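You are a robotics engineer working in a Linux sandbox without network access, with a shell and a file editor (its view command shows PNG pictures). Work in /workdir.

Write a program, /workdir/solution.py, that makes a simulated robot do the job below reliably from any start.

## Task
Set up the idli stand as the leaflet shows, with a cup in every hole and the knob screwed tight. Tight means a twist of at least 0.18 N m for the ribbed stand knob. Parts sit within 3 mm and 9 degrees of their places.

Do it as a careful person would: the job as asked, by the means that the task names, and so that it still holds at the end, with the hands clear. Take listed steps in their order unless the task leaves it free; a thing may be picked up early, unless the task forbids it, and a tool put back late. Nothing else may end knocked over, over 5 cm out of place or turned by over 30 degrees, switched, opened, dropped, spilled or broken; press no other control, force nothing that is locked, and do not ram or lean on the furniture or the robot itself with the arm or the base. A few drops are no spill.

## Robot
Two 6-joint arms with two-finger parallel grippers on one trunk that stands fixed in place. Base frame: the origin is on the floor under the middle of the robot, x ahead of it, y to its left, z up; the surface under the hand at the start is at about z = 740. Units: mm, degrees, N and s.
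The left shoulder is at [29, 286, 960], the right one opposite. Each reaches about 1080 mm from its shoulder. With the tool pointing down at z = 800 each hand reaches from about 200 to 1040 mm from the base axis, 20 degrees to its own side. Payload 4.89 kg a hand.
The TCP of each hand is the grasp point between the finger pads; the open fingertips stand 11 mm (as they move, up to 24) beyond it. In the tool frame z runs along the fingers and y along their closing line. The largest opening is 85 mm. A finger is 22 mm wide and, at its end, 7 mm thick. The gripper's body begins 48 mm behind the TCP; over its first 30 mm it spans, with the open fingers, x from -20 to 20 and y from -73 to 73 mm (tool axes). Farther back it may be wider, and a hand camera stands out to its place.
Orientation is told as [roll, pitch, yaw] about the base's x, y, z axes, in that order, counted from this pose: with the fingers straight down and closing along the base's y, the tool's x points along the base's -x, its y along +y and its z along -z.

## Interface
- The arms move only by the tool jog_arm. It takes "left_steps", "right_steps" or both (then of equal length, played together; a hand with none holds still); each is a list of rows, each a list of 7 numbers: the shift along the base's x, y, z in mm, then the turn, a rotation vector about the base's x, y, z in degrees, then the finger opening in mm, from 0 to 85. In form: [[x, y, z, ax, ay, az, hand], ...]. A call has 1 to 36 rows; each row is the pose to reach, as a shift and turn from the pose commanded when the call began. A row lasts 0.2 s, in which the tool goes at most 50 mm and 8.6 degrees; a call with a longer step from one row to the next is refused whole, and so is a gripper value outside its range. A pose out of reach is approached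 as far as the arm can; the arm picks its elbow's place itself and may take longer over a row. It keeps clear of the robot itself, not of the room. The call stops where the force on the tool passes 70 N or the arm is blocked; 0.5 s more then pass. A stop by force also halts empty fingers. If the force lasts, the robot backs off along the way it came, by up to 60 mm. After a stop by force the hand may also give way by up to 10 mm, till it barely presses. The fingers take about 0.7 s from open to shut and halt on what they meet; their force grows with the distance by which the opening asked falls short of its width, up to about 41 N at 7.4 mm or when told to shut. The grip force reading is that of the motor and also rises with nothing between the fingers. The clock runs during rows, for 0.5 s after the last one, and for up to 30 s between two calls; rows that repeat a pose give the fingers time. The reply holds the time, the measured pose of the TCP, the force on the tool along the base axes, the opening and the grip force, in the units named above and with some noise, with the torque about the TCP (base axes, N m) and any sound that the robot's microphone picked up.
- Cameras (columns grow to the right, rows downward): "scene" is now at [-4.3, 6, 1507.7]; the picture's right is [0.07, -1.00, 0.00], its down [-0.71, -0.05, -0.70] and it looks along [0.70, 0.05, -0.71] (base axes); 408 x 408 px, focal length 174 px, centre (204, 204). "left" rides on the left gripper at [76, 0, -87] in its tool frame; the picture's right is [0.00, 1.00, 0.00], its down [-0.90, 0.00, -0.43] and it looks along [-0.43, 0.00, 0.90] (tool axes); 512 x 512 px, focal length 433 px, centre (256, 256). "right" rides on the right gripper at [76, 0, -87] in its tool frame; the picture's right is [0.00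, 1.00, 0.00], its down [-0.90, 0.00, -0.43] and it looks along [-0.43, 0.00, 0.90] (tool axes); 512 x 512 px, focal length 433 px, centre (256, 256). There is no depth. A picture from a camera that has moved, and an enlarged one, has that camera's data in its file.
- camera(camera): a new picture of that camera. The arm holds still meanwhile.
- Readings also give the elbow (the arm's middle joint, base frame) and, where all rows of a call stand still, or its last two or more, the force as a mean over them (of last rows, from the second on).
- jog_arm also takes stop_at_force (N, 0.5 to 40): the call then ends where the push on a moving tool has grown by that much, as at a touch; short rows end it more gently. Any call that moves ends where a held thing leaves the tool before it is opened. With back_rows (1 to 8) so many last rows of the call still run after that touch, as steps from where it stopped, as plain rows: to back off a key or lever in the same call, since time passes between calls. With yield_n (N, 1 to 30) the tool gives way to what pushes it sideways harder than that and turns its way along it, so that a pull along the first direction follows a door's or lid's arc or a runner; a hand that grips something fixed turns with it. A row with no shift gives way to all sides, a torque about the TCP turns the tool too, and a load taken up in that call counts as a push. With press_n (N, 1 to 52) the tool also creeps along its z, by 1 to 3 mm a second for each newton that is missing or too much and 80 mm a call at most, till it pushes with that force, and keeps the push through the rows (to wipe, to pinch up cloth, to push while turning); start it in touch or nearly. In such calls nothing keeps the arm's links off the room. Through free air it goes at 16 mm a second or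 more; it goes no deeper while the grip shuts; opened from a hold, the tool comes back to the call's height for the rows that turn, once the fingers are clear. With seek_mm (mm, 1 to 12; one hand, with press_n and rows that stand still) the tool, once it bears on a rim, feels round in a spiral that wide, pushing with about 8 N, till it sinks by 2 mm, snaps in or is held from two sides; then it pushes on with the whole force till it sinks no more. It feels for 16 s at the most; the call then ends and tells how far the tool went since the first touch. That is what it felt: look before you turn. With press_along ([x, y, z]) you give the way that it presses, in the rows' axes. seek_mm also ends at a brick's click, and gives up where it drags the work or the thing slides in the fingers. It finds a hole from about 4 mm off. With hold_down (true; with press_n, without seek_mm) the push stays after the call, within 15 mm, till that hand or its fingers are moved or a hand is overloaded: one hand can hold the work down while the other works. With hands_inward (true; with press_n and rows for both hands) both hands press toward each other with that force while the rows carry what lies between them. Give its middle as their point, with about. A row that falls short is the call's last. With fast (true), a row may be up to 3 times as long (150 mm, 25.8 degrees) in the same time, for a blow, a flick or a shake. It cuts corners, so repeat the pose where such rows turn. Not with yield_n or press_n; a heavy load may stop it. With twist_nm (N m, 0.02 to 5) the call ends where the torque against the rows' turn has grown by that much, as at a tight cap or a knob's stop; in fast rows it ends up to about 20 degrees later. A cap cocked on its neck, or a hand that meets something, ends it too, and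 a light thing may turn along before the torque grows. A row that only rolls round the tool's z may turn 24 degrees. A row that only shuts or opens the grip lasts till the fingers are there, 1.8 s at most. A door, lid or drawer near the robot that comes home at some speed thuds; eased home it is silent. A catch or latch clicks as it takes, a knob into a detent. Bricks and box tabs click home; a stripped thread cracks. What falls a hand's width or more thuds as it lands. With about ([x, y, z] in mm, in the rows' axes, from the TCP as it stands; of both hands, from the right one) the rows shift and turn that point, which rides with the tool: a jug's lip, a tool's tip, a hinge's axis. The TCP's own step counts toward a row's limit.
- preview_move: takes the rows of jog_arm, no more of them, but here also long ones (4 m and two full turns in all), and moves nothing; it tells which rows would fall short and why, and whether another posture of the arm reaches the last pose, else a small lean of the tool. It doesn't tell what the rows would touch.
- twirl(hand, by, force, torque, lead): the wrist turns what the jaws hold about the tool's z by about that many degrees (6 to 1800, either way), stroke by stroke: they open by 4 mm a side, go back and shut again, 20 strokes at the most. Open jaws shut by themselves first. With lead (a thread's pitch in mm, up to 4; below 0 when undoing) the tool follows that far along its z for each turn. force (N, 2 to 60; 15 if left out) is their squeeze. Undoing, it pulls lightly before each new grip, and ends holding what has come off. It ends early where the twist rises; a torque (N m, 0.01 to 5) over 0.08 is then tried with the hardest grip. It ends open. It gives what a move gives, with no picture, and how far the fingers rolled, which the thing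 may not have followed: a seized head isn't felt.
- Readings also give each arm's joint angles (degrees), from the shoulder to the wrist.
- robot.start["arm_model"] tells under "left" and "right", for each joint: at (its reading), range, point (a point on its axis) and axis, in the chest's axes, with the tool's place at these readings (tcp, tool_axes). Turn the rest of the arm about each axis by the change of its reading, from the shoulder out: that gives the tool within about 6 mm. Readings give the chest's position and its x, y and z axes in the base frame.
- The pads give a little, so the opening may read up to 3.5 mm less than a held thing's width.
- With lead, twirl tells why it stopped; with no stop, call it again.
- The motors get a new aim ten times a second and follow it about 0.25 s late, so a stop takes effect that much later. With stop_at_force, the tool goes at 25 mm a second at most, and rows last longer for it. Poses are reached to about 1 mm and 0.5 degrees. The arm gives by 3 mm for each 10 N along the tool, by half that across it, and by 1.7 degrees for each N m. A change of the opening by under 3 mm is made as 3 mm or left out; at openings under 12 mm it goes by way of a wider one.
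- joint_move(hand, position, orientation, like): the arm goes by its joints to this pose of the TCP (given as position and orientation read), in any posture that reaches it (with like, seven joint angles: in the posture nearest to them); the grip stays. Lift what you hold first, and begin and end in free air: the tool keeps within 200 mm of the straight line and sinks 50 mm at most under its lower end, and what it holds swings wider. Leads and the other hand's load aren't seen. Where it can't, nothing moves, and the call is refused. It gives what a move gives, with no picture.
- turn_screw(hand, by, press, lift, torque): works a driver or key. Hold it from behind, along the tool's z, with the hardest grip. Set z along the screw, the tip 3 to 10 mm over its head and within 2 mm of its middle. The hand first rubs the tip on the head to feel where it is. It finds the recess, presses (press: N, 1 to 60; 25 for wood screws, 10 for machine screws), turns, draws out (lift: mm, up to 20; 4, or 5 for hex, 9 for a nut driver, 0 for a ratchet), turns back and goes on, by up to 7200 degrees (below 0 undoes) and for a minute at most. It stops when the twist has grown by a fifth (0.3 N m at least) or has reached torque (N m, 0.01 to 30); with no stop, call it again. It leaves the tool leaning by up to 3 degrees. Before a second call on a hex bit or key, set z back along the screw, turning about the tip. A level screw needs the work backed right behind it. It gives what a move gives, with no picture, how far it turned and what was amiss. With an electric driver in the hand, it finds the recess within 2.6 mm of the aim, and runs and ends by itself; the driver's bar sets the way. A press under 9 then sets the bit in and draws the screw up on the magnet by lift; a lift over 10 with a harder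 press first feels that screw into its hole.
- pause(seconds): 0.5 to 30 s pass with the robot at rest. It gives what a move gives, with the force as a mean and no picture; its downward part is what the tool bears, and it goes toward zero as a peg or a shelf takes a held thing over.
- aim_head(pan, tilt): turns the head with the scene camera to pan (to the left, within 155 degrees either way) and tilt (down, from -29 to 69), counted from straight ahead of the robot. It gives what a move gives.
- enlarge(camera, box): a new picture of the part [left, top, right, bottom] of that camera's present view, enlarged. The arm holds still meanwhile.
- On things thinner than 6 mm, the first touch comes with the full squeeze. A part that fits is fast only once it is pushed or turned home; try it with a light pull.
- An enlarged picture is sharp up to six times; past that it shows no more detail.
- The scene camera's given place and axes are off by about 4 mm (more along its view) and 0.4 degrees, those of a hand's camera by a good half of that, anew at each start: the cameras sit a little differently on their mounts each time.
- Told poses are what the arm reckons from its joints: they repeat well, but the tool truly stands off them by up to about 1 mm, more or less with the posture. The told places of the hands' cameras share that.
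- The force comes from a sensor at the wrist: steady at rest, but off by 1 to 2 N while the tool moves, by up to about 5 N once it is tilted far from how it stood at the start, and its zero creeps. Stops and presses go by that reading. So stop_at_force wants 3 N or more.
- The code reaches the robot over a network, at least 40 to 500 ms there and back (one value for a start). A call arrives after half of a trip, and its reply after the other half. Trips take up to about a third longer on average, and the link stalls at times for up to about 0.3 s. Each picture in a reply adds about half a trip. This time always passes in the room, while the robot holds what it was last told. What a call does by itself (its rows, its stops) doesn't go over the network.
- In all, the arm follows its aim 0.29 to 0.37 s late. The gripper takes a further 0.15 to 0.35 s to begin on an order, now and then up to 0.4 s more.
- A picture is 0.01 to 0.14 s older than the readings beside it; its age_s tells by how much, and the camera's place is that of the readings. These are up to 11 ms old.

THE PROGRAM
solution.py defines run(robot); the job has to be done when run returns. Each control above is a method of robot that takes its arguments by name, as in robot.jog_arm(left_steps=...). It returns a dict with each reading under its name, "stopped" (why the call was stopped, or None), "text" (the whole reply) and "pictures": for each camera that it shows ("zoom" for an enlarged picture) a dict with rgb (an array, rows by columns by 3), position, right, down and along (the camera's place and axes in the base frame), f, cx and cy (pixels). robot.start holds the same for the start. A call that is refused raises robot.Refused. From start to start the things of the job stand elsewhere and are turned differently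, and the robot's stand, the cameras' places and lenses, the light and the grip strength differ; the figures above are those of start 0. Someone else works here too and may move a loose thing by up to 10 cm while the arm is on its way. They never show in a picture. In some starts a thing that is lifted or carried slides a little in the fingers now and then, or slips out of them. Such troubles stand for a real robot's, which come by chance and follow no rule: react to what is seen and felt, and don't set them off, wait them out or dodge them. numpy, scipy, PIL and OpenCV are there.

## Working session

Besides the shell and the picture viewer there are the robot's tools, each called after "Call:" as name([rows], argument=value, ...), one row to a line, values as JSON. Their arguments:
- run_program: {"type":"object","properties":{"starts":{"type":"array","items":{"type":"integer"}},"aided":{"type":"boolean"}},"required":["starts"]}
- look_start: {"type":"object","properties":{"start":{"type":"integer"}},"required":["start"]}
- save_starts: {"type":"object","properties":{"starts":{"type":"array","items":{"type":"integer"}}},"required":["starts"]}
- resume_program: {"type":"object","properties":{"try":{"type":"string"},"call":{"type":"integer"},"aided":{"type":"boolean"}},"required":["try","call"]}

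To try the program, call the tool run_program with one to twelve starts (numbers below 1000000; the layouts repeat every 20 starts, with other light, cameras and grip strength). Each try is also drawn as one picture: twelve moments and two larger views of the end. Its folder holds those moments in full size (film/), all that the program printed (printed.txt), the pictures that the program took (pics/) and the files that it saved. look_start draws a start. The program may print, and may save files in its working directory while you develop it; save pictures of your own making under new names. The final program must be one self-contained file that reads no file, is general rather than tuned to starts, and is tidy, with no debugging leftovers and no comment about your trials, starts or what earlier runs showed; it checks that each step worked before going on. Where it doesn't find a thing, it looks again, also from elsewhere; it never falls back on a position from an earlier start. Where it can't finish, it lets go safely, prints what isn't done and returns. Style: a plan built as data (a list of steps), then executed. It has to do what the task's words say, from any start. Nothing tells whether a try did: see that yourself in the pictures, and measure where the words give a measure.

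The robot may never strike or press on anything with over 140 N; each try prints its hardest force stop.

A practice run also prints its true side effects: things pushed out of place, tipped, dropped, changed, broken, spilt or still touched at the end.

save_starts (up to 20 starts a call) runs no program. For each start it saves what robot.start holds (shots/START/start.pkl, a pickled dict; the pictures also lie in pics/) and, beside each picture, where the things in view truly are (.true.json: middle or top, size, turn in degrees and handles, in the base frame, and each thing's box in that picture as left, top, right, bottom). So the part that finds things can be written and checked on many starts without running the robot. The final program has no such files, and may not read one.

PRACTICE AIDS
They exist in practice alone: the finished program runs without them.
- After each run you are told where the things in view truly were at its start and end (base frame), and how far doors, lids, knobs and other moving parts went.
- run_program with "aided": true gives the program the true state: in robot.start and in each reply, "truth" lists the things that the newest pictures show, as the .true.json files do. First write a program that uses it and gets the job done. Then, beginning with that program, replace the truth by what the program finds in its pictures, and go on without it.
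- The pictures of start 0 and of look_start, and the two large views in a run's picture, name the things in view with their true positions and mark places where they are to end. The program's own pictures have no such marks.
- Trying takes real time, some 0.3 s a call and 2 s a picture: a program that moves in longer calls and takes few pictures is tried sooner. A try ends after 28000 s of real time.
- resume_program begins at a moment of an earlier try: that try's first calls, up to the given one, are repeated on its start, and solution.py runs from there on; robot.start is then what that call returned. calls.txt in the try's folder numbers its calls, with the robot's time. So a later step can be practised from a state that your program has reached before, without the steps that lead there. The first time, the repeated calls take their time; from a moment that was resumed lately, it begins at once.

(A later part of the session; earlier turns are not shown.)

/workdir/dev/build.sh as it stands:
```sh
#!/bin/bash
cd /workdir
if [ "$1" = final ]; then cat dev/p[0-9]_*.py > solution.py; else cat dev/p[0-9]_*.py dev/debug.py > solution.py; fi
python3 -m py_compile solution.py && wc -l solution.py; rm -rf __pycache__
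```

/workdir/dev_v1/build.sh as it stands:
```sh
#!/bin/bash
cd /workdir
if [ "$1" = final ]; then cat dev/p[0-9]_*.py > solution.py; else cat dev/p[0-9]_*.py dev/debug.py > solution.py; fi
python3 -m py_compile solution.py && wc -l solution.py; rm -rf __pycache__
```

```bash
cd /workdir && dev/build.sh final && cp solution.py dev/final_solution.py.txt && python3 - <<'EOF'
import cv2,glob,os,numpy as np
def near(s,c):
    fs=sorted(glob.glob(f'runs/021_start{s}/pics/*_zoom.png'))
    return [(int(os.path.basename(f)[:3]),f) for f in fs]
rows=[]
for s,c in ((74,107),(75,292),(78,197)):
    L=near(s,c)
    before=[x for x in L if x[0]<c][-2:]
    after=[x for x in L if x[0]>c+4][:8]
    print(s,[x[0] for x in before],[x[0] for x in after])
    print(''.join(l.split()[0]+':'+l.split()[1]+l.split()[3][:3]+' ' for l in open(f'runs/021_start{s}/calls.txt').readlines()[c-16:c]))
    sc=[x for x in L if c<x[0]<=c+4]
    first=[x for x in L if x[0]<=10]
    k=1 if s==78 else 2
    k=0 if s==78 else 2
    pick=[before[-1],first[k],sc[k]]
    ims=[]
    for n,f in pick:
        im=cv2.resize(cv2.imread(f),(430,430)); cv2.putText(im,f'{s}/{n}',(5,22),0,.7,(0,255,255),2); ims.append(im)
    rows.append(np.hstack(ims))
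cv2.imwrite('view/a.jpg',np.vstack(rows),[1,85])
EOF
```

```text
1568 solution.py
74 [103, 104] [116, 121, 133, 134, 135, 140, 145, 147]
92:205.8jog 93:207.3jog 94:207.4enl 95:210.6jog 96:216.3jog 97:221.3jog 98:221.5enl 99:223.2jog 100:225.6jog 101:227.6jog 102:230.0jog 103:231.4jog 104:233.2jog 105:234.8jog 106:239.8jog 107:241.0aim Traceback (most recent call last):
  File "<stdin>", line 16, in <module>
IndexError: list index out of range
```

View /workdir/view/a.jpg

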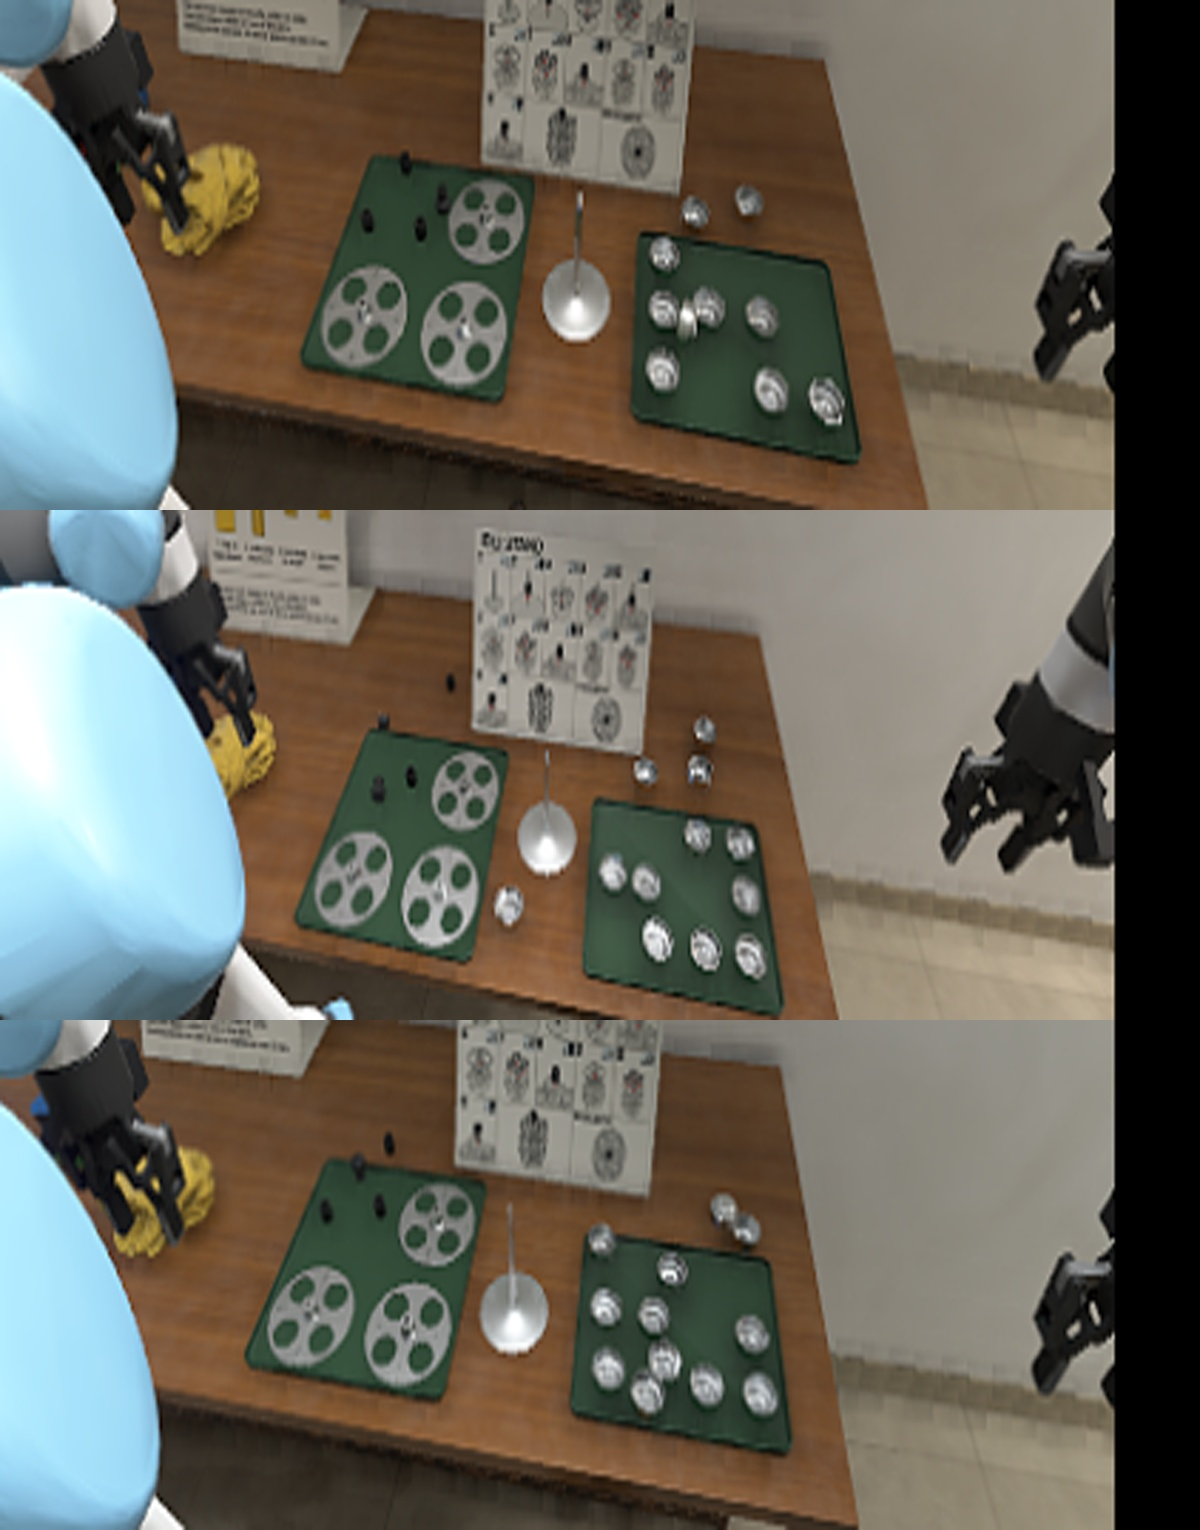

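```bash
cd /workdir && rm view/a.jpg && python3 - <<'EOF'
import cv2,glob,os,numpy as np
rows=[]
for s,k in ((74,2),(75,2),(78,0)):
    fs=sorted(glob.glob(f'runs/021_start{s}/pics/*.png'))
    sc=[i for i,f in enumerate(fs) if f.endswith('scene.png')][1:]
    print(s,[os.path.basename(fs[i]) for i in sc])
    ims=[]
    for f in (fs[sc[1]-1],fs[sc[0]+1+k],fs[sc[1]+1+k]):
        im=cv2.resize(cv2.imread(f),(430,430)); cv2.putText(im,f'{s}/{os.path.basename(f)[:3]}',(5,22),0,.7,(0,255,255),2); ims.append(im)
    rows.append(np.hstack(ims))
cv2.imwrite('view/a.jpg',np.vstack(rows),[1,85])
EOF
```

```text
74 ['007_scene.png', '132_scene.png']
75 ['007_scene.png', '337_scene.png']
78 ['007_scene.png', '237_scene.png']
```

View /workdir/view/a.jpg

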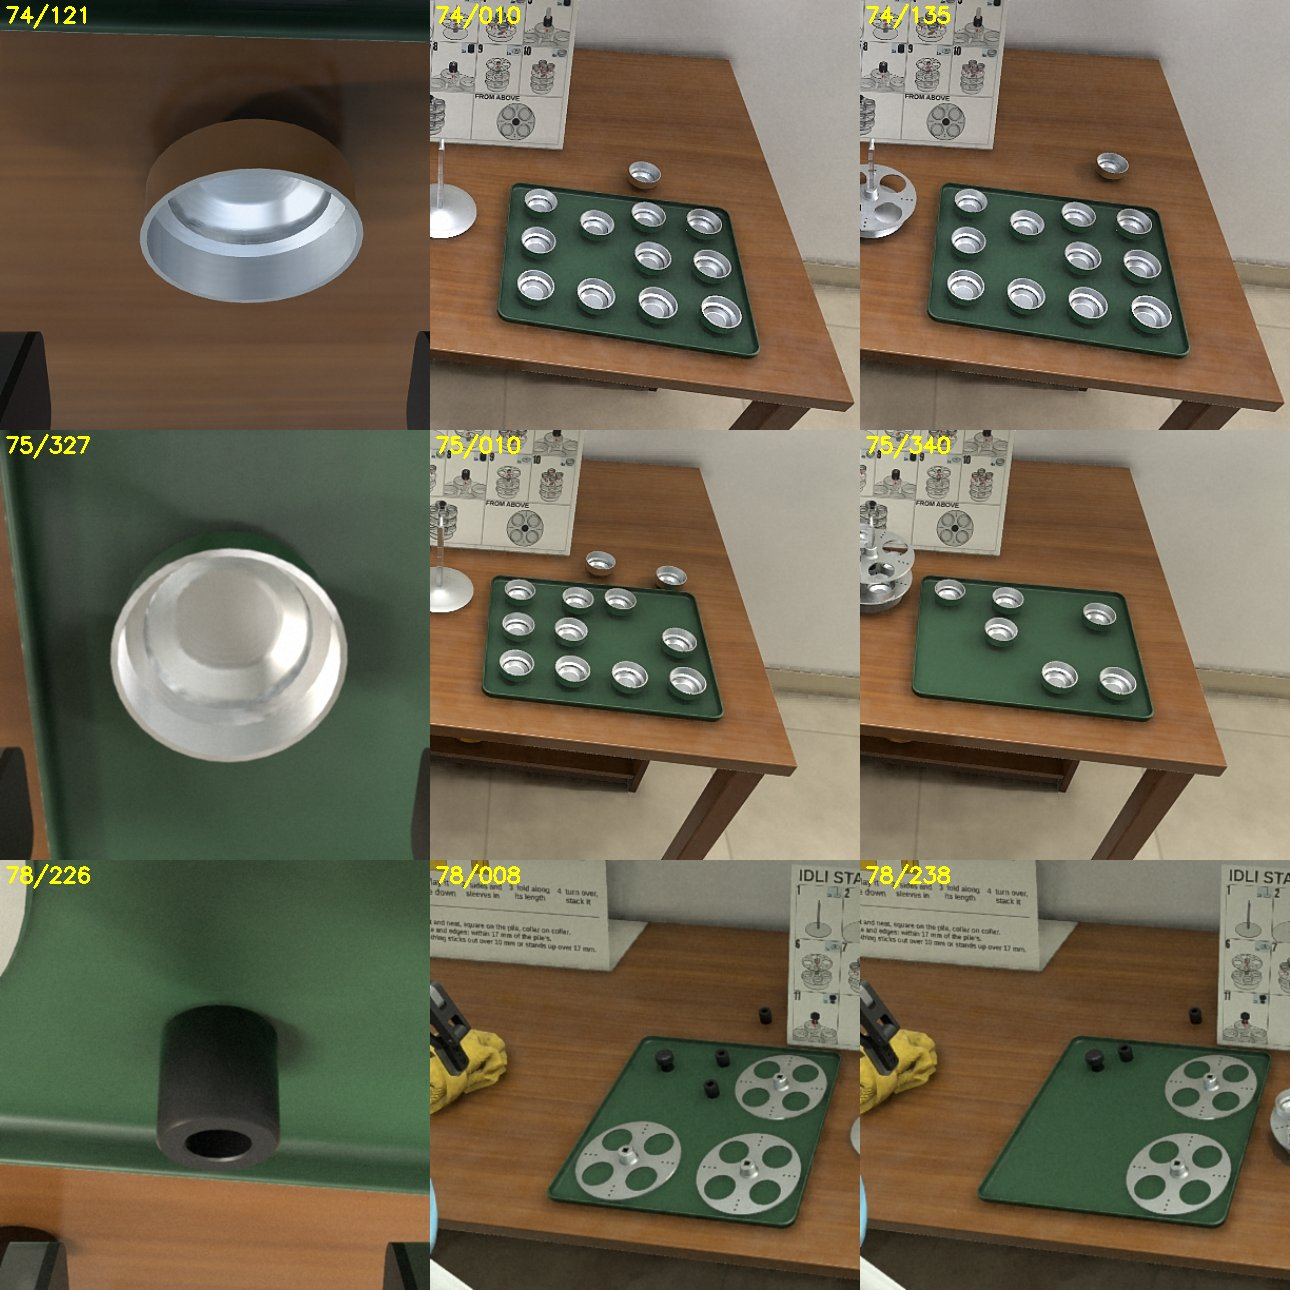

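```bash
cd /workdir && rm view/a.jpg && python3 - <<'EOF'
import cv2,glob,os,numpy as np
s=71
fs=sorted(glob.glob(f'runs/021_start{s}/pics/*.png'))
sc=[i for i,f in enumerate(fs) if f.endswith('scene.png')][1:]
print([os.path.basename(fs[i]) for i in sc])
pick=[fs[i+3] for i in sc]+[fs[i+2] for i in sc[1:]]+[fs[sc[2]-1],fs[-2],fs[-1]]
ims=[]
for f in pick:
    im=cv2.resize(cv2.imread(f),(400,400)); cv2.putText(im,f'{s}/{os.path.basename(f)[:3]}',(5,22),0,.7,(0,255,255),2); ims.append(im)
while len(ims)%4: ims.append(0*ims[0])
cv2.imwrite('view/a.jpg',np.vstack([np.hstack(ims[i:i+4]) for i in range(0,len(ims),4)]),[1,85])
EOF
```

```text
['007_scene.png', '202_scene.png', '279_scene.png', '516_scene.png', '735_scene.png']
```

View /workdir/view/a.jpg

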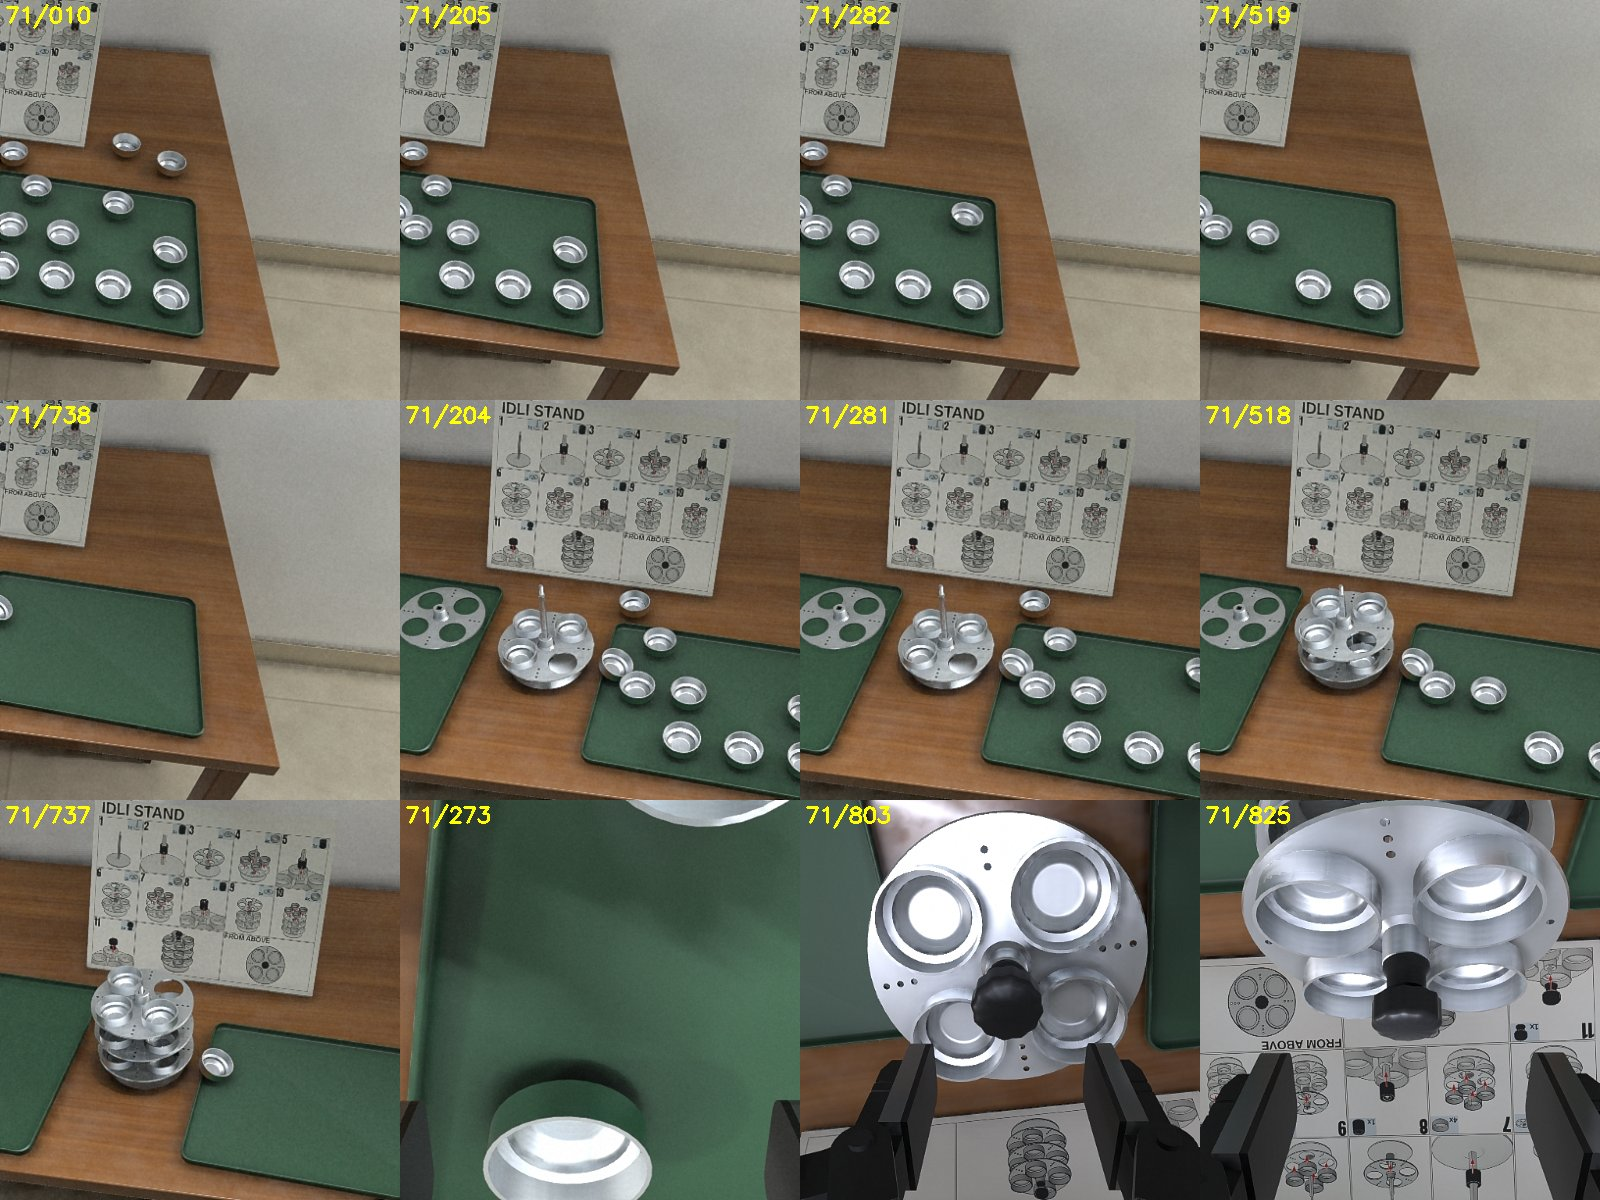

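```bash
cd /workdir && cat dev/p[0-9]_*.py | cmp - solution.py && md5sum solution.py && grep -n -A11 "def tighten" solution.py
```

```text
1800ed1c3a0c44ed651acf39cb907c4b  solution.py
895:    def tighten(self):
896-        """Grips, presses down and turns on in small steps; gives the greatest twist that two steps in a row met.
897-        The twist is read at once after a step, as it fades in a weak grip while the tool rests."""
898-        slack, level, twists = self.moment[2], self.pose.pos[2], [0.0]
899-        self.grip(0.0)
900-        self.follow([self.pose] * 3, press_n=HOLD_DOWN)
901-        while len(twists) < 14 and min(twists[-2:]) < FIRM and self.pose.pos[2] > level - 4:
902-            self.follow([self.pose.spun(3)], press_n=HOLD_DOWN)
903-            twists.append(self.moment[2] - slack)
904-        return max(map(min, twists, twists[1:]), default=0.0)
905-
906-    def look(self, point, radius):
```

Call:
run_program(starts=[80,81,82,84,85,87,88,90,91,93,96,99], aided=false)

```text
start 80: the program ran to its end; ended at 1330 s after 536 calls; force stops 0; side effects: none; picture: runs/027_start80/film.png
truly, at the start (base frame, mm): idli stand foot middle [735.0, 50.0, 821.0], turned -12.0 degrees; four-hole steamer plate middle [618.0, 440.0, 755.0], turned -90.0 degrees; idli cup middle [577.0, -111.0, 757.0], turned -86.0 degrees; idli cup middle [583.0, -197.0, 757.0], turned -86.0 degrees; idli cup middle [589.0, -282.0, 757.0], turned -86.0 degrees; idli cup middle [594.0, -368.0, 757.0], turned -86.0 degrees; black spacer middle [755.0, 437.0, 756.0], turned -113.0 degrees; four-hole steamer plate middle [618.0, 256.0, 755.0], turned -90.0 degrees; idli cup middle [663.0, -105.0, 757.0], turned -86.0 degrees; idli cup middle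 [669.0, -191.0, 757.0], turned -86.0 degrees; idli cup middle [863.0, -192.0, 753.0], turned -153.0 degrees; idli cup middle [680.0, -363.0, 757.0], turned -86.0 degrees; black spacer middle [956.0, 305.0, 752.0], turned 63.0 degrees; four-hole steamer plate middle [802.0, 256.0, 755.0], turned -90.0 degrees; idli cup middle [855.0, -82.0, 753.0], turned 56.0 degrees; idli cup middle [679.0, -287.0, 757.0], turned 43.0 degrees
truly, at the end (base frame, mm): idli stand foot middle [735.0, 51.0, 821.0], turned -14.0 degrees; four-hole steamer plate middle [734.0, 52.0, 787.0], turned -103.0 degrees; idli cup middle [759.0, 13.0, 874.0], turned -158.0 degrees; idli cup middle [709.0, 92.0, 874.0], turned 31.0 degrees; black spacer middle [734.0, 52.0, 764.0], turned -147.0 degrees; four-hole steamer plate middle [735.0, 52.0, 833.0], turned -104.0 degrees; idli cup middle [695.0, 27.0, 874.0], turned 123.0 degrees; idli cup middle [774.0, 77.0, 874.0], turned -69.0 degrees; idli cup middle [710.0, 91.0, 782.0], turned -166.0 degrees; idli cup middle [695.0, 27.0, 782.0], turned -9.0 degrees; black spacer middle [734.0, 52.0, 856.0], turned 89.0 degrees; four-hole steamer plate middle [735.0, 52.0, 879.0], turned -103.0 degrees; idli cup middle [694.0, 28.0, 828.0], turned 82.0 degrees; idli cup middle [710.0, 92.0, 828.0], turned 39.0 degrees; ribbed stand knob middle [735.0, 51.0, 906.0], turned 23.0 degrees
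The knob holds a twist of 0.40 N m.
The idli stand is set up.

start 81: the program ran to its end; ended at 1463 s after 532 calls; force stops 0; side effects: none; picture: runs/027_start81/film.png
truly, at the start (base frame, mm): idli stand foot middle [700.0, 60.0, 821.0], turned 39.0 degrees; four-hole steamer plate middle [621.0, 435.0, 755.0], turned -90.0 degrees; idli cup middle [597.0, -96.0, 757.0], turned -91.0 degrees; idli cup middle [595.0, -182.0, 757.0], turned -91.0 degrees; idli cup middle [594.0, -268.0, 757.0], turned -91.0 degrees; idli cup middle [593.0, -354.0, 757.0], turned -91.0 degrees; black spacer middle [769.0, 366.0, 756.0], turned 66.0 degrees; four-hole steamer plate middle [621.0, 251.0, 755.0], turned -90.0 degrees; idli cup middle [683.0, -97.0, 757.0], turned -91.0 degrees; idli cup middle [697.0, -173.0, 757.0], turned -171.0 degrees; idli cup middle [696.0, -266.0, 757.0], turned 83.0 degrees; idli cup middle [679.0, -355.0, 757.0], turned -91.0 degrees; black spacer middle [761.0, 471.0, 756.0], turned 73.0 degrees; four-hole steamer plate middle [805.0, 251.0, 755.0], turned -90.0 degrees; idli cup middle [769.0, -98.0, 757.0], turned -91.0 degrees; idli cup middle [857.0, -159.0, 753.0], turned 139.0 degrees
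truly, at the end (base frame, mm): idli stand foot middle [700.0, 60.0, 821.0], turned 39.0 degrees; four-hole steamer plate middle [700.0, 60.0, 787.0], turned -141.0 degrees; idli cup middle [695.0, 14.0, 874.0], turned -22.0 degrees; idli cup middle [654.0, 65.0, 874.0], turned 77.0 degrees; black spacer middle [700.0, 61.0, 810.0], turned 34.0 degrees; four-hole steamer plate middle [700.0, 61.0, 833.0], turned -142.0 degrees; idli cup middle [705.0, 106.0, 874.0], turned -11.0 degrees; idli cup middle [746.0, 55.0, 874.0], turned 157.0 degrees; idli cup middle [705.0, 106.0, 828.0], turned 160.0 degrees; idli cup middle [654.0, 65.0, 782.0], turned -31.0 degrees; black spacer middle [700.0, 61.0, 764.0], turned 41.0 degrees; four-hole steamer plate middle [700.0, 60.0, 879.0], turned -142.0 degrees; idli cup middle [654.0, 66.0, 828.0], turned -54.0 degrees; ribbed stand knob middle [700.0, 60.0, 906.0], turned -42.0 degrees
set cup 2 into plate 3: the cup is not where it was seen
The knob holds a twist of 0.31 N m.
The idli stand is set up.

start 82: the program ran to its end; ended at 1417 s after 523 calls; force stops 0; side effects: none; picture: runs/027_start82/film.png
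truly, at the start (base frame, mm): idli stand foot middle [697.0, 223.0, 821.0], turned -83.0 degrees; black spacer middle [786.0, 617.0, 756.0], turned -86.0 degrees; four-hole steamer plate middle [621.0, 585.0, 755.0], turned -90.0 degrees; idli cup middle [593.0, 56.0, 757.0], turned -86.0 degrees; idli cup middle [599.0, -29.0, 757.0], turned -86.0 degrees; idli cup middle [605.0, -115.0, 757.0], turned -86.0 degrees; idli cup middle [610.0, -201.0, 757.0], turned -86.0 degrees; black spacer middle [921.0, 511.0, 752.0], turned -151.0 degrees; four-hole steamer plate middle [621.0, 401.0, 755.0], turned -90.0 degrees; idli cup middle [679.0, 62.0, 757.0], turned -86.0 degrees; idli cup middle [720.0, -31.0, 757.0], turned -28.0 degrees; idli cup middle [690.0, -110.0, 757.0], turned -86.0 degrees; idli cup middle [696.0, -195.0, 757.0], turned -86.0 degrees; four-hole steamer plate middle [812.0, 392.0, 755.0], turned -6.0 degrees; idli cup middle [759.0, 77.0, 757.0], turned -53.0 degrees; idli cup middle [853.0, -119.0, 755.0], turned 150.0 degrees
truly, at the end (base frame, mm): idli stand foot middle [697.0, 223.0, 821.0], turned -84.0 degrees; black spacer middle [698.0, 222.0, 764.0], turned -119.0 degrees; four-hole steamer plate middle [697.0, 223.0, 833.0], turned -84.0 degrees; idli cup middle [726.0, 259.0, 782.0], turned -140.0 degrees; idli cup middle [727.0, 260.0, 874.0], turned -65.0 degrees; black spacer middle [698.0, 223.0, 856.0], turned -145.0 degrees; four-hole steamer plate middle [697.0, 223.0, 787.0], turned -84.0 degrees; idli cup middle [727.0, 260.0, 828.0], turned -20.0 degrees; idli cup middle [668.0, 187.0, 874.0], turned 8.0 degrees; idli cup middle [661.0, 252.0, 874.0], turned -89.0 degrees; idli cup middle [668.0, 186.0, 828.0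], turned -51.0 degrees; four-hole steamer plate middle [697.0, 223.0, 879.0], turned 6.0 degrees; idli cup middle [733.0, 194.0, 874.0], turned -67.0 degrees; idli cup middle [660.0, 253.0, 782.0], turned 156.0 degrees; idli cup middle [661.0, 252.0, 828.0], turned -80.0 degrees; idli cup middle [667.0, 187.0, 782.0], turned -51.0 degrees
The knob holds a twist of 0.36 N m.
The idli stand is set up.

start 84: the program ran to its end; ended at 1279 s after 523 calls; force stops 0; side effects: none; picture: runs/027_start84/film.png
truly, at the start (base frame, mm): idli stand foot middle [623.0, 114.0, 821.0], turned 174.0 degrees; four-hole steamer plate middle [521.0, 485.0, 755.0], turned -90.0 degrees; idli cup middle [470.0, -51.0, 757.0], turned -86.0 degrees; idli cup middle [476.0, -137.0, 757.0], turned -86.0 degrees; idli cup middle [483.0, -223.0, 757.0], turned -86.0 degrees; idli cup middle [489.0, -309.0, 757.0], turned -86.0 degrees; black spacer middle [691.0, 443.0, 756.0], turned 91.0 degrees; four-hole steamer plate middle [521.0, 301.0, 755.0], turned -90.0 degrees; idli cup middle [556.0, -45.0, 757.0], turned -86.0 degrees; idli cup middle [580.0, -168.0, 757.0], turned -180.0 degrees; idli cup middle [763.0, -119.0, 753.0], turned 46.0 degrees; idli cup middle [575.0, -302.0, 757.0], turned -86.0 degrees; black spacer middle [833.0, 476.0, 752.0], turned -169.0 degrees; four-hole steamer plate middle [705.0, 301.0, 755.0], turned -90.0 degrees; idli cup middle [669.0, -41.0, 757.0], turned 86.0 degrees; idli cup middle [648.0, -124.0, 757.0], turned -86.0 degrees
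truly, at the end (base frame, mm): idli stand foot middle [623.0, 114.0, 821.0], turned 174.0 degrees; four-hole steamer plate middle [624.0, 114.0, 787.0], turned 173.0 degrees; idli cup middle [654.0, 78.0, 874.0], turned -161.0 degrees; idli cup middle [594.0, 149.0, 874.0], turned 30.0 degrees; black spacer middle [623.0, 113.0, 810.0], turned 64.0 degrees; four-hole steamer plate middle [623.0, 114.0, 833.0], turned -96.0 degrees; idli cup middle [588.0, 84.0, 874.0], turned 129.0 degrees; idli cup middle [587.0, 85.0, 828.0], turned -146.0 degrees; idli cup middle [587.0, 85.0, 782.0], turned 80.0 degrees; black spacer middle [624.0, 114.0, 856.0], turned 164.0 degrees; four-hole steamer plate middle [623.0, 114.0, 879.0], turned -95.0 degrees; idli cup middle [659.0, 143.0, 874.0], turned 100.0 degrees; idli cup middle [593.0, 150.0, 828.0], turned -92.0 degrees; ribbed stand knob middle [623.0, 114.0, 906.0], turned 121.0 degrees; tier tray middle [613.0, 393.0, 747.0], turned -90.0 degrees
The knob holds a twist of 0.38 N m.
The idli stand is set up.

start 85: the program ran to its end; ended at 1426 s after 521 calls; force stops 0; side effects: none; picture: runs/027_start85/film.png
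truly, at the start (base frame, mm): idli stand foot middle [623.0, 102.0, 821.0], turned -13.0 degrees; four-hole steamer plate middle [500.0, 486.0, 755.0], turned -90.0 degrees; idli cup middle [478.0, -40.0, 757.0], turned -90.0 degrees; idli cup middle [478.0, -126.0, 757.0], turned -90.0 degrees; idli cup middle [477.0, -212.0, 757.0], turned -90.0 degrees; idli cup middle [477.0, -298.0, 757.0], turned -90.0 degrees; black spacer middle [838.0, 410.0, 752.0], turned -64.0 degrees; four-hole steamer plate middle [498.0, 302.0, 755.0], turned -90.0 degrees; idli cup middle [564.0, -40.0, 757.0], turned -90.0 degrees; idli cup middle [780.0, -232.0, 753.0], turned 13.0 degrees; idli cup middle [557.0, -106.0, 757.0], turned 0.0 degrees; idli cup middle [563.0, -298.0, 757.0], turned -90.0 degrees; black spacer middle [679.0, 428.0, 756.0], turned -77.0 degrees; four-hole steamer plate middle [682.0, 300.0, 755.0], turned -90.0 degrees; idli cup middle [756.0, -39.0, 753.0], turned 93.0 degrees; idli cup middle [781.0, -151.0, 753.0], turned -76.0 degrees
truly, at the end (base frame, mm): idli stand foot middle [624.0, 102.0, 821.0], turned -13.0 degrees; four-hole steamer plate middle [624.0, 102.0, 787.0], turned 166.0 degrees; idli cup middle [650.0, 62.0, 874.0], turned 6.0 degrees; idli cup middle [599.0, 142.0, 874.0], turned 17.0 degrees; idli cup middle [584.0, 77.0, 828.0], turned -54.0 degrees; black spacer middle [625.0, 102.0, 810.0], turned -98.0 degrees; four-hole steamer plate middle [624.0, 103.0, 833.0], turned -103.0 degrees; idli cup middle [585.0, 77.0, 874.0], turned 126.0 degrees; idli cup middle [663.0, 128.0, 874.0], turned -12.0 degrees; idli cup middle [584.0, 78.0, 782.0], turned -54.0 degrees; black spacer middle [623.0, 102.0, 764.0], turned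 -109.0 degrees; four-hole steamer plate middle [624.0, 102.0, 879.0], turned -102.0 degrees; idli cup middle [599.0, 142.0, 828.0], turned 70.0 degrees; ribbed stand knob middle [624.0, 102.0, 906.0], turned 163.0 degrees; tier tray middle [591.0, 393.0, 747.0], turned -90.0 degrees
The knob holds a twist of 0.30 N m.
The idli stand is set up.

start 87: the program ran to its end; ended at 1242 s after 519 calls; force stops 0; side effects: none; picture: runs/027_start87/film.png
truly, at the start (base frame, mm): idli stand foot middle [768.0, 55.0, 821.0], turned -87.0 degrees; black spacer middle [1004.0, 362.0, 752.0], turned 93.0 degrees; four-hole steamer plate middle [671.0, 435.0, 755.0], turned -90.0 degrees; idli cup middle [651.0, -102.0, 757.0], turned -92.0 degrees; idli cup middle [648.0, -188.0, 757.0], turned -92.0 degrees; idli cup middle [646.0, -274.0, 757.0], turned -92.0 degrees; idli cup middle [644.0, -360.0, 757.0], turned -92.0 degrees; four-hole steamer plate middle [671.0, 251.0, 755.0], turned -90.0 degrees; idli cup middle [737.0, -105.0, 757.0], turned -92.0 degrees; idli cup middle [734.0, -191.0, 757.0], turned -92.0 degrees; idli cup middle [903.0, -175.0, 753.0], turned 153.0 degrees; idli cup middle [730.0, -363.0, 757.0], turned -92.0 degrees; black spacer middle [846.0, 392.0, 756.0], turned -14.0 degrees; four-hole steamer plate middle [855.0, 251.0, 755.0], turned -90.0 degrees; idli cup middle [823.0, -107.0, 757.0], turned -92.0 degrees; idli cup middle [744.0, -272.0, 757.0], turned 62.0 degrees
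truly, at the end (base frame, mm): idli stand foot middle [768.0, 55.0, 821.0], turned -87.0 degrees; black spacer middle [769.0, 56.0, 856.0], turned 77.0 degrees; four-hole steamer plate middle [768.0, 56.0, 787.0], turned -87.0 degrees; idli cup middle [804.0, 25.0, 874.0], turned -138.0 degrees; idli cup middle [734.0, 86.0, 874.0], turned 52.0 degrees; idli cup middle [733.0, 86.0, 828.0], turned -77.0 degrees; four-hole steamer plate middle [768.0, 55.0, 833.0], turned -87.0 degrees; idli cup middle [738.0, 21.0, 874.0], turned 152.0 degrees; idli cup middle [800.0, 90.0, 874.0], turned -67.0 degrees; idli cup middle [737.0, 21.0, 782.0], turned -27.0 degrees; black spacer middle [769.0, 56.0, 764.0], turned -51.0 degrees; four-hole steamer plate middle [769.0, 55.0, 879.0], turned -86.0 degrees; idli cup middle [738.0, 21.0, 828.0], turned 114.0 degrees; idli cup middle [733.0, 87.0, 782.0], turned -99.0 degrees; ribbed stand knob middle [768.0, 55.0, 906.0], turned -8.0 degrees
The knob holds a twist of 0.31 N m.
The idli stand is set up.

start 88: the program ran to its end; ended at 1463 s after 520 calls; force stops 0; side effects: none; picture: runs/027_start88/film.png
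truly, at the start (base frame, mm): idli stand foot middle [827.0, 61.0, 821.0], turned 129.0 degrees; black spacer middle [799.0, 426.0, 756.0], turned -110.0 degrees; four-hole steamer plate middle [671.0, 435.0, 755.0], turned -90.0 degrees; idli cup middle [646.0, -100.0, 757.0], turned -93.0 degrees; idli cup middle [642.0, -186.0, 757.0], turned -93.0 degrees; idli cup middle [637.0, -272.0, 757.0], turned -93.0 degrees; idli cup middle [633.0, -358.0, 757.0], turned -93.0 degrees; black spacer middle [844.0, 360.0, 756.0], turned 9.0 degrees; four-hole steamer plate middle [671.0, 251.0, 755.0], turned -90.0 degrees; idli cup middle [732.0, -105.0, 757.0], turned -93.0 degrees; idli cup middle [727.0, -191.0, 757.0], turned -93.0 degrees; idli cup middle [706.0, -284.0, 757.0], turned -94.0 degrees; idli cup middle [718.0, -362.0, 757.0], turned -93.0 degrees; four-hole steamer plate middle [855.0, 251.0, 755.0], turned -90.0 degrees; idli cup middle [816.0, -88.0, 757.0], turned 7.0 degrees; idli cup middle [813.0, -195.0, 757.0], turned -93.0 degrees
truly, at the end (base frame, mm): idli stand foot middle [827.0, 61.0, 821.0], turned 128.0 degrees; black spacer middle [828.0, 60.0, 764.0], turned -141.0 degrees; four-hole steamer plate middle [828.0, 61.0, 787.0], turned -142.0 degrees; idli cup middle [781.0, 66.0, 874.0], turned -105.0 degrees; idli cup middle [781.0, 67.0, 828.0], turned -35.0 degrees; black spacer middle [827.0, 61.0, 810.0], turned -12.0 degrees; four-hole steamer plate middle [827.0, 61.0, 833.0], turned -143.0 degrees; idli cup middle [823.0, 14.0, 874.0], turned -24.0 degrees; idli cup middle [833.0, 106.0, 874.0], turned -4.0 degrees; idli cup middle [781.0, 66.0, 782.0], turned -26.0 degrees; four-hole steamer plate middle [828.0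, 61.0, 879.0], turned -142.0 degrees; idli cup middle [874.0, 56.0, 874.0], turned -4.0 degrees; idli cup middle [834.0, 107.0, 828.0], turned -144.0 degrees; ribbed stand knob middle [827.0, 61.0, 906.0], turned -50.0 degrees
The knob holds a twist of 0.35 N m.
The idli stand is set up.

start 90: the program ran to its end; ended at 1415 s after 520 calls; force stops 0; side effects: none; picture: runs/027_start90/film.png
truly, at the start (base frame, mm): idli stand foot middle [751.0, 108.0, 821.0], turned -172.0 degrees; four-hole steamer plate middle [621.0, 485.0, 755.0], turned -90.0 degrees; idli cup middle [602.0, -48.0, 757.0], turned -90.0 degrees; idli cup middle [602.0, -134.0, 757.0], turned -90.0 degrees; idli cup middle [602.0, -220.0, 757.0], turned -90.0 degrees; idli cup middle [602.0, -306.0, 757.0], turned -90.0 degrees; four-hole steamer plate middle [621.0, 301.0, 755.0], turned -90.0 degrees; idli cup middle [688.0, -48.0, 757.0], turned -90.0 degrees; idli cup middle [688.0, -134.0, 757.0], turned -90.0 degrees; idli cup middle [747.0, -214.0, 757.0], turned 132.0 degrees; idli cup middle [688.0, -306.0, 757.0], turned -90.0 degrees; four-hole steamer plate middle [805.0, 301.0, 755.0], turned -90.0 degrees; idli cup middle [773.0, -27.0, 757.0], turned 168.0 degrees; idli cup middle [767.0, -117.0, 757.0], turned 20.0 degrees; idli cup middle [857.0, -84.0, 753.0], turned 136.0 degrees; idli cup middle [794.0, -306.0, 757.0], turned 109.0 degrees
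truly, at the end (base frame, mm): idli stand foot middle [750.0, 108.0, 821.0], turned -172.0 degrees; four-hole steamer plate middle [750.0, 108.0, 787.0], turned -83.0 degrees; idli cup middle [779.0, 145.0, 782.0], turned -132.0 degrees; idli cup middle [721.0, 71.0, 874.0], turned -53.0 degrees; four-hole steamer plate middle [751.0, 108.0, 833.0], turned -83.0 degrees; idli cup middle [780.0, 144.0, 828.0], turned -11.0 degrees; idli cup middle [787.0, 79.0, 874.0], turned -134.0 degrees; idli cup middle [722.0, 71.0, 828.0], turned 179.0 degrees; idli cup middle [722.0, 72.0, 782.0], turned -42.0 degrees; four-hole steamer plate middle [750.0, 108.0, 879.0], turned -83.0 degrees; idli cup middle [714.0, 136.0, 874.0], turned 143.0 degrees; idli cup middle [779.0, 144.0, 874.0], turned 47.0 degrees; idli cup middle [714.0, 136.0, 828.0], turned 143.0 degrees; ribbed stand knob middle [750.0, 108.0, 906.0], turned -1.0 degrees
The knob holds a twist of 0.31 N m.
The idli stand is set up.

start 91: the program ran to its end; ended at 1407 s after 523 calls; force stops 0; side effects: none; picture: runs/027_start91/film.png
truly, at the start (base frame, mm): idli stand foot middle [667.0, 200.0, 821.0], turned -91.0 degrees; black spacer middle [703.0, 619.0, 756.0], turned -93.0 degrees; four-hole steamer plate middle [564.0, 594.0, 755.0], turned -93.0 degrees; idli cup middle [535.0, 63.0, 757.0], turned -93.0 degrees; idli cup middle [530.0, -22.0, 757.0], turned -93.0 degrees; idli cup middle [525.0, -108.0, 757.0], turned -93.0 degrees; idli cup middle [519.0, -194.0, 757.0], turned -93.0 degrees; black spacer middle [718.0, 526.0, 756.0], turned -175.0 degrees; four-hole steamer plate middle [554.0, 411.0, 755.0], turned -93.0 degrees; idli cup middle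 [621.0, 58.0, 757.0], turned -93.0 degrees; idli cup middle [616.0, -28.0, 757.0], turned -93.0 degrees; idli cup middle [861.0, -139.0, 753.0], turned -104.0 degrees; idli cup middle [605.0, -199.0, 757.0], turned -93.0 degrees; black spacer middle [880.0, 560.0, 752.0], turned 127.0 degrees; four-hole steamer plate middle [737.0, 400.0, 755.0], turned -93.0 degrees; idli cup middle [805.0, 74.0, 753.0], turned 12.0 degrees
truly, at the end (base frame, mm): idli stand foot middle [668.0, 200.0, 821.0], turned -91.0 degrees; black spacer middle [668.0, 200.0, 810.0], turned -135.0 degrees; four-hole steamer plate middle [668.0, 201.0, 833.0], turned -91.0 degrees; idli cup middle [634.0, 168.0, 874.0], turned -64.0 degrees; idli cup middle [701.0, 234.0, 874.0], turned -64.0 degrees; black spacer middle [668.0, 201.0, 764.0], turned 154.0 degrees; four-hole steamer plate middle [668.0, 200.0, 787.0], turned 179.0 degrees; idli cup middle [700.0, 168.0, 874.0], turned -164.0 degrees; idli cup middle [635.0, 234.0, 874.0], turned 26.0 degrees; idli cup middle [635.0, 234.0, 828.0], turned -94.0 degrees; black spacer middle [668.0, 201.0, 856.0], turned 93.0 degrees; four-hole steamer plate middle [668.0, 201.0, 879.0], turned -91.0 degrees; idli cup middle [634.0, 168.0, 828.0], turned 40.0 degrees; idli cup middle [634.0, 168.0, 782.0], turned -55.0 degrees; ribbed stand knob middle [668.0, 200.0, 906.0], turned 124.0 degrees; tier tray middle [651.0, 497.0, 747.0], turned -93.0 degrees
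The knob holds a twist of 0.33 N m.
The idli stand is set up.

start 93: the program ran to its end; ended at 414 s after 159 calls; force stops 0; side effects: id cup10 is still touched; picture: runs/027_start93/film.png
truly, at the start (base frame, mm): idli stand foot middle [681.0, 169.0, 821.0], turned -98.0 degrees; black spacer middle [785.0, 572.0, 756.0], turned -168.0 degrees; four-hole steamer plate middle [621.0, 535.0, 755.0], turned -90.0 degrees; idli cup middle [602.0, 2.0, 757.0], turned -90.0 degrees; idli cup middle [602.0, -84.0, 757.0], turned -90.0 degrees; idli cup middle [602.0, -170.0, 757.0], turned -90.0 degrees; idli cup middle [602.0, -256.0, 757.0], turned -90.0 degrees; black spacer middle [939.0, 388.0, 752.0], turned 92.0 degrees; four-hole steamer plate middle [621.0, 351.0, 755.0], turned -90.0 degrees; idli cup middle [688.0, 2.0, 757.0], turned -90.0 degrees; idli cup middle [688.0, -84.0, 757.0], turned -90.0 degrees; idli cup middle [688.0, -170.0, 757.0], turned -90.0 degrees; idli cup middle [688.0, -256.0, 757.0], turned -90.0 degrees; black spacer middle [808.0, 469.0, 756.0], turned -111.0 degrees; four-hole steamer plate middle [805.0, 351.0, 755.0], turned -90.0 degrees; idli cup middle [797.0, 16.0, 757.0], turned 160.0 degrees
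truly, at the end (base frame, mm): idli stand foot middle [681.0, 169.0, 821.0], turned -98.0 degrees; black spacer middle [681.0, 168.0, 764.0], turned 160.0 degrees; four-hole steamer plate middle [621.0, 535.0, 755.0], turned -90.0 degrees; idli cup middle [602.0, 2.0, 757.0], turned -90.0 degrees; idli cup middle [602.0, -84.0, 757.0], turned -90.0 degrees; idli cup middle [602.0, -170.0, 757.0], turned -90.0 degrees; idli cup middle [602.0, -256.0, 757.0], turned -90.0 degrees; black spacer middle [939.0, 388.0, 752.0], turned 92.0 degrees; four-hole steamer plate middle [681.0, 169.0, 787.0], turned -98.0 degrees; idli cup middle [688.0, 2.0, 757.0], turned -90.0 degrees; idli cup middle [688.0, -84.0, 757.0], turned -90.0 degrees; idli cup middle [688.0, -170.0, 757.0], turned -90.0 degrees; idli cup middle [688.0, -256.0, 757.0], turned -90.0 degrees; black spacer middle [808.0, 469.0, 756.0], turned -111.0 degrees; four-hole steamer plate middle [805.0, 351.0, 755.0], turned -90.0 degrees; idli cup middle [797.0, 16.0, 757.0], turned 160.0 degrees
slide plate 1 down the rod: the plate has slipped out of the left hand
set cup 2 into plate 1: the cup cannot be seated as it is held
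set cup 2 into plate 1: there is no place to put the cup down
set cup 2 into plate 1: there is no place to put the cup down
set cup 2 into plate 1: there is no place to put the cup down
set cup 2 into plate 1: there is no place to put the cup down
set cup 2 into plate 1: there is no place to put the cup down
set cup 2 into plate 1: there is no place to put the cup down
set cup 2 into plate 1: there is no place to put the cup down
giving up: there is no place to put the cup down
Not done: set cup 2 into plate 1; set cup 3 into plate 1; set cup 4 into plate 1; check the cups of plate 1; slide spacer 2 down the rod; slide plate 2 down the rod; set cup 1 into plate 2; set cup 2 into plate 2; set cup 3 into plate 2; set cup 4 into plate 2; check the cups of plate 2; slide spacer 3 down the rod; slide plate 3 down the rod; set cup 1 into plate 3; set cup 2 into plate 3; set cup 3 into plate 3; set cup 4 into plate 3; check the cups of plate 3; set the knob on the rod's thread; screw the knob tight; draw the hands clear

start 96: the program ran to its end; ended at 1364 s after 515 calls; force stops 0; side effects: none; picture: runs/027_start96/film.png
truly, at the start (base frame, mm): idli stand foot middle [731.0, 222.0, 821.0], turned -29.0 degrees; black spacer middle [771.0, 613.0, 756.0], turned -133.0 degrees; four-hole steamer plate middle [589.0, 608.0, 755.0], turned 9.0 degrees; idli cup middle [552.0, 52.0, 757.0], turned -90.0 degrees; idli cup middle [552.0, -34.0, 757.0], turned -90.0 degrees; idli cup middle [552.0, -120.0, 757.0], turned -90.0 degrees; idli cup middle [552.0, -206.0, 757.0], turned -90.0 degrees; black spacer middle [765.0, 531.0, 756.0], turned 103.0 degrees; four-hole steamer plate middle [565.0, 418.0, 755.0], turned -88.0 degrees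; idli cup middle [638.0, 52.0, 757.0], turned -90.0 degrees; idli cup middle [745.0, -112.0, 757.0], turned 61.0 degrees; idli cup middle [818.0, 10.0, 753.0], turned -75.0 degrees; idli cup middle [638.0, -206.0, 757.0], turned -90.0 degrees; black spacer middle [707.0, 600.0, 756.0], turned -151.0 degrees; four-hole steamer plate middle [749.0, 426.0, 755.0], turned -88.0 degrees; idli cup middle [724.0, 52.0, 757.0], turned -90.0 degrees
truly, at the end (base frame, mm): idli stand foot middle [731.0, 222.0, 821.0], turned -29.0 degrees; black spacer middle [731.0, 222.0, 856.0], turned -174.0 degrees; four-hole steamer plate middle [731.0, 222.0, 833.0], turned -31.0 degrees; idli cup middle [720.0, 267.0, 874.0], turned -128.0 degrees; black spacer middle [731.0, 222.0, 810.0], turned 63.0 degrees; four-hole steamer plate middle [731.0, 222.0, 787.0], turned -119.0 degrees; idli cup middle [743.0, 176.0, 874.0], turned -13.0 degrees; idli cup middle [720.0, 267.0, 828.0], turned -114.0 degrees; idli cup middle [685.0, 211.0, 828.0], turned -92.0 degrees; black spacer middle [731.0, 222.0, 764.0], turned 170.0 degrees; four-hole steamer plate middle [731.0, 222.0, 879.0], turned -121.0 degrees; idli cup middle [776.0, 234.0, 874.0], turned -91.0 degrees; idli cup middle [686.0, 211.0, 874.0], turned -73.0 degrees; idli cup middle [686.0, 209.0, 782.0], turned -29.0 degrees; ribbed stand knob middle [731.0, 222.0, 906.0], turned -115.0 degrees; tier tray middle [653.0, 514.0, 747.0], turned -88.0 degrees
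The knob holds a twist of 0.31 N m.
The idli stand is set up.

start 99: the program ran to its end; ended at 1343 s after 522 calls; force stops 0; side effects: none; picture: runs/027_start99/film.png
truly, at the start (base frame, mm): idli stand foot middle [697.0, 105.0, 821.0], turned 172.0 degrees; four-hole steamer plate middle [565.0, 487.0, 755.0], turned -91.0 degrees; idli cup middle [552.0, -48.0, 757.0], turned -90.0 degrees; idli cup middle [552.0, -134.0, 757.0], turned -90.0 degrees; idli cup middle [552.0, -220.0, 757.0], turned -90.0 degrees; idli cup middle [552.0, -306.0, 757.0], turned -90.0 degrees; black spacer middle [777.0, 443.0, 756.0], turned 0.0 degrees; four-hole steamer plate middle [562.0, 303.0, 755.0], turned -91.0 degrees; idli cup middle [638.0, -48.0, 757.0], turned -90.0 degrees; idli cup middle [637.0, -167.0, 757.0], turned 165.0 degrees; idli cup middle [817.0, -239.0, 753.0], turned 45.0 degrees; idli cup middle [638.0, -306.0, 757.0], turned -90.0 degrees; four-hole steamer plate middle [746.0, 300.0, 755.0], turned -91.0 degrees; idli cup middle [724.0, -48.0, 757.0], turned -90.0 degrees; idli cup middle [717.0, -173.0, 757.0], turned -167.0 degrees; idli cup middle [837.0, -145.0, 753.0], turned -10.0 degrees
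truly, at the end (base frame, mm): idli stand foot middle [697.0, 104.0, 821.0], turned 172.0 degrees; four-hole steamer plate middle [697.0, 105.0, 787.0], turned -98.0 degrees; idli cup middle [726.0, 67.0, 874.0], turned 22.0 degrees; idli cup middle [661.0, 77.0, 874.0], turned 123.0 degrees; idli cup middle [734.0, 133.0, 874.0], turned -68.0 degrees; idli cup middle [669.0, 143.0, 828.0], turned -88.0 degrees; black spacer middle [698.0, 104.0, 810.0], turned -29.0 degrees; four-hole steamer plate middle [697.0, 105.0, 833.0], turned -98.0 degrees; idli cup middle [669.0, 142.0, 874.0], turned 24.0 degrees; idli cup middle [661.0, 77.0, 828.0], turned -163.0 degrees; four-hole steamer plate middle [697.0, 105.0, 879.0], turned -97.0 degrees; idli cup middle [726.0, 67.0, 828.0], turned -9.0 degrees; idli cup middle [660.0, 76.0, 782.0], turned 22.0 degrees; idli cup middle [668.0, 142.0, 782.0], turned 22.0 degrees; ribbed stand knob middle [697.0, 104.0, 906.0], turned 79.0 degrees; tier tray middle [655.0, 393.0, 747.0], turned -91.0 degrees
The knob holds a twist of 0.32 N m.
The idli stand is set up.
```

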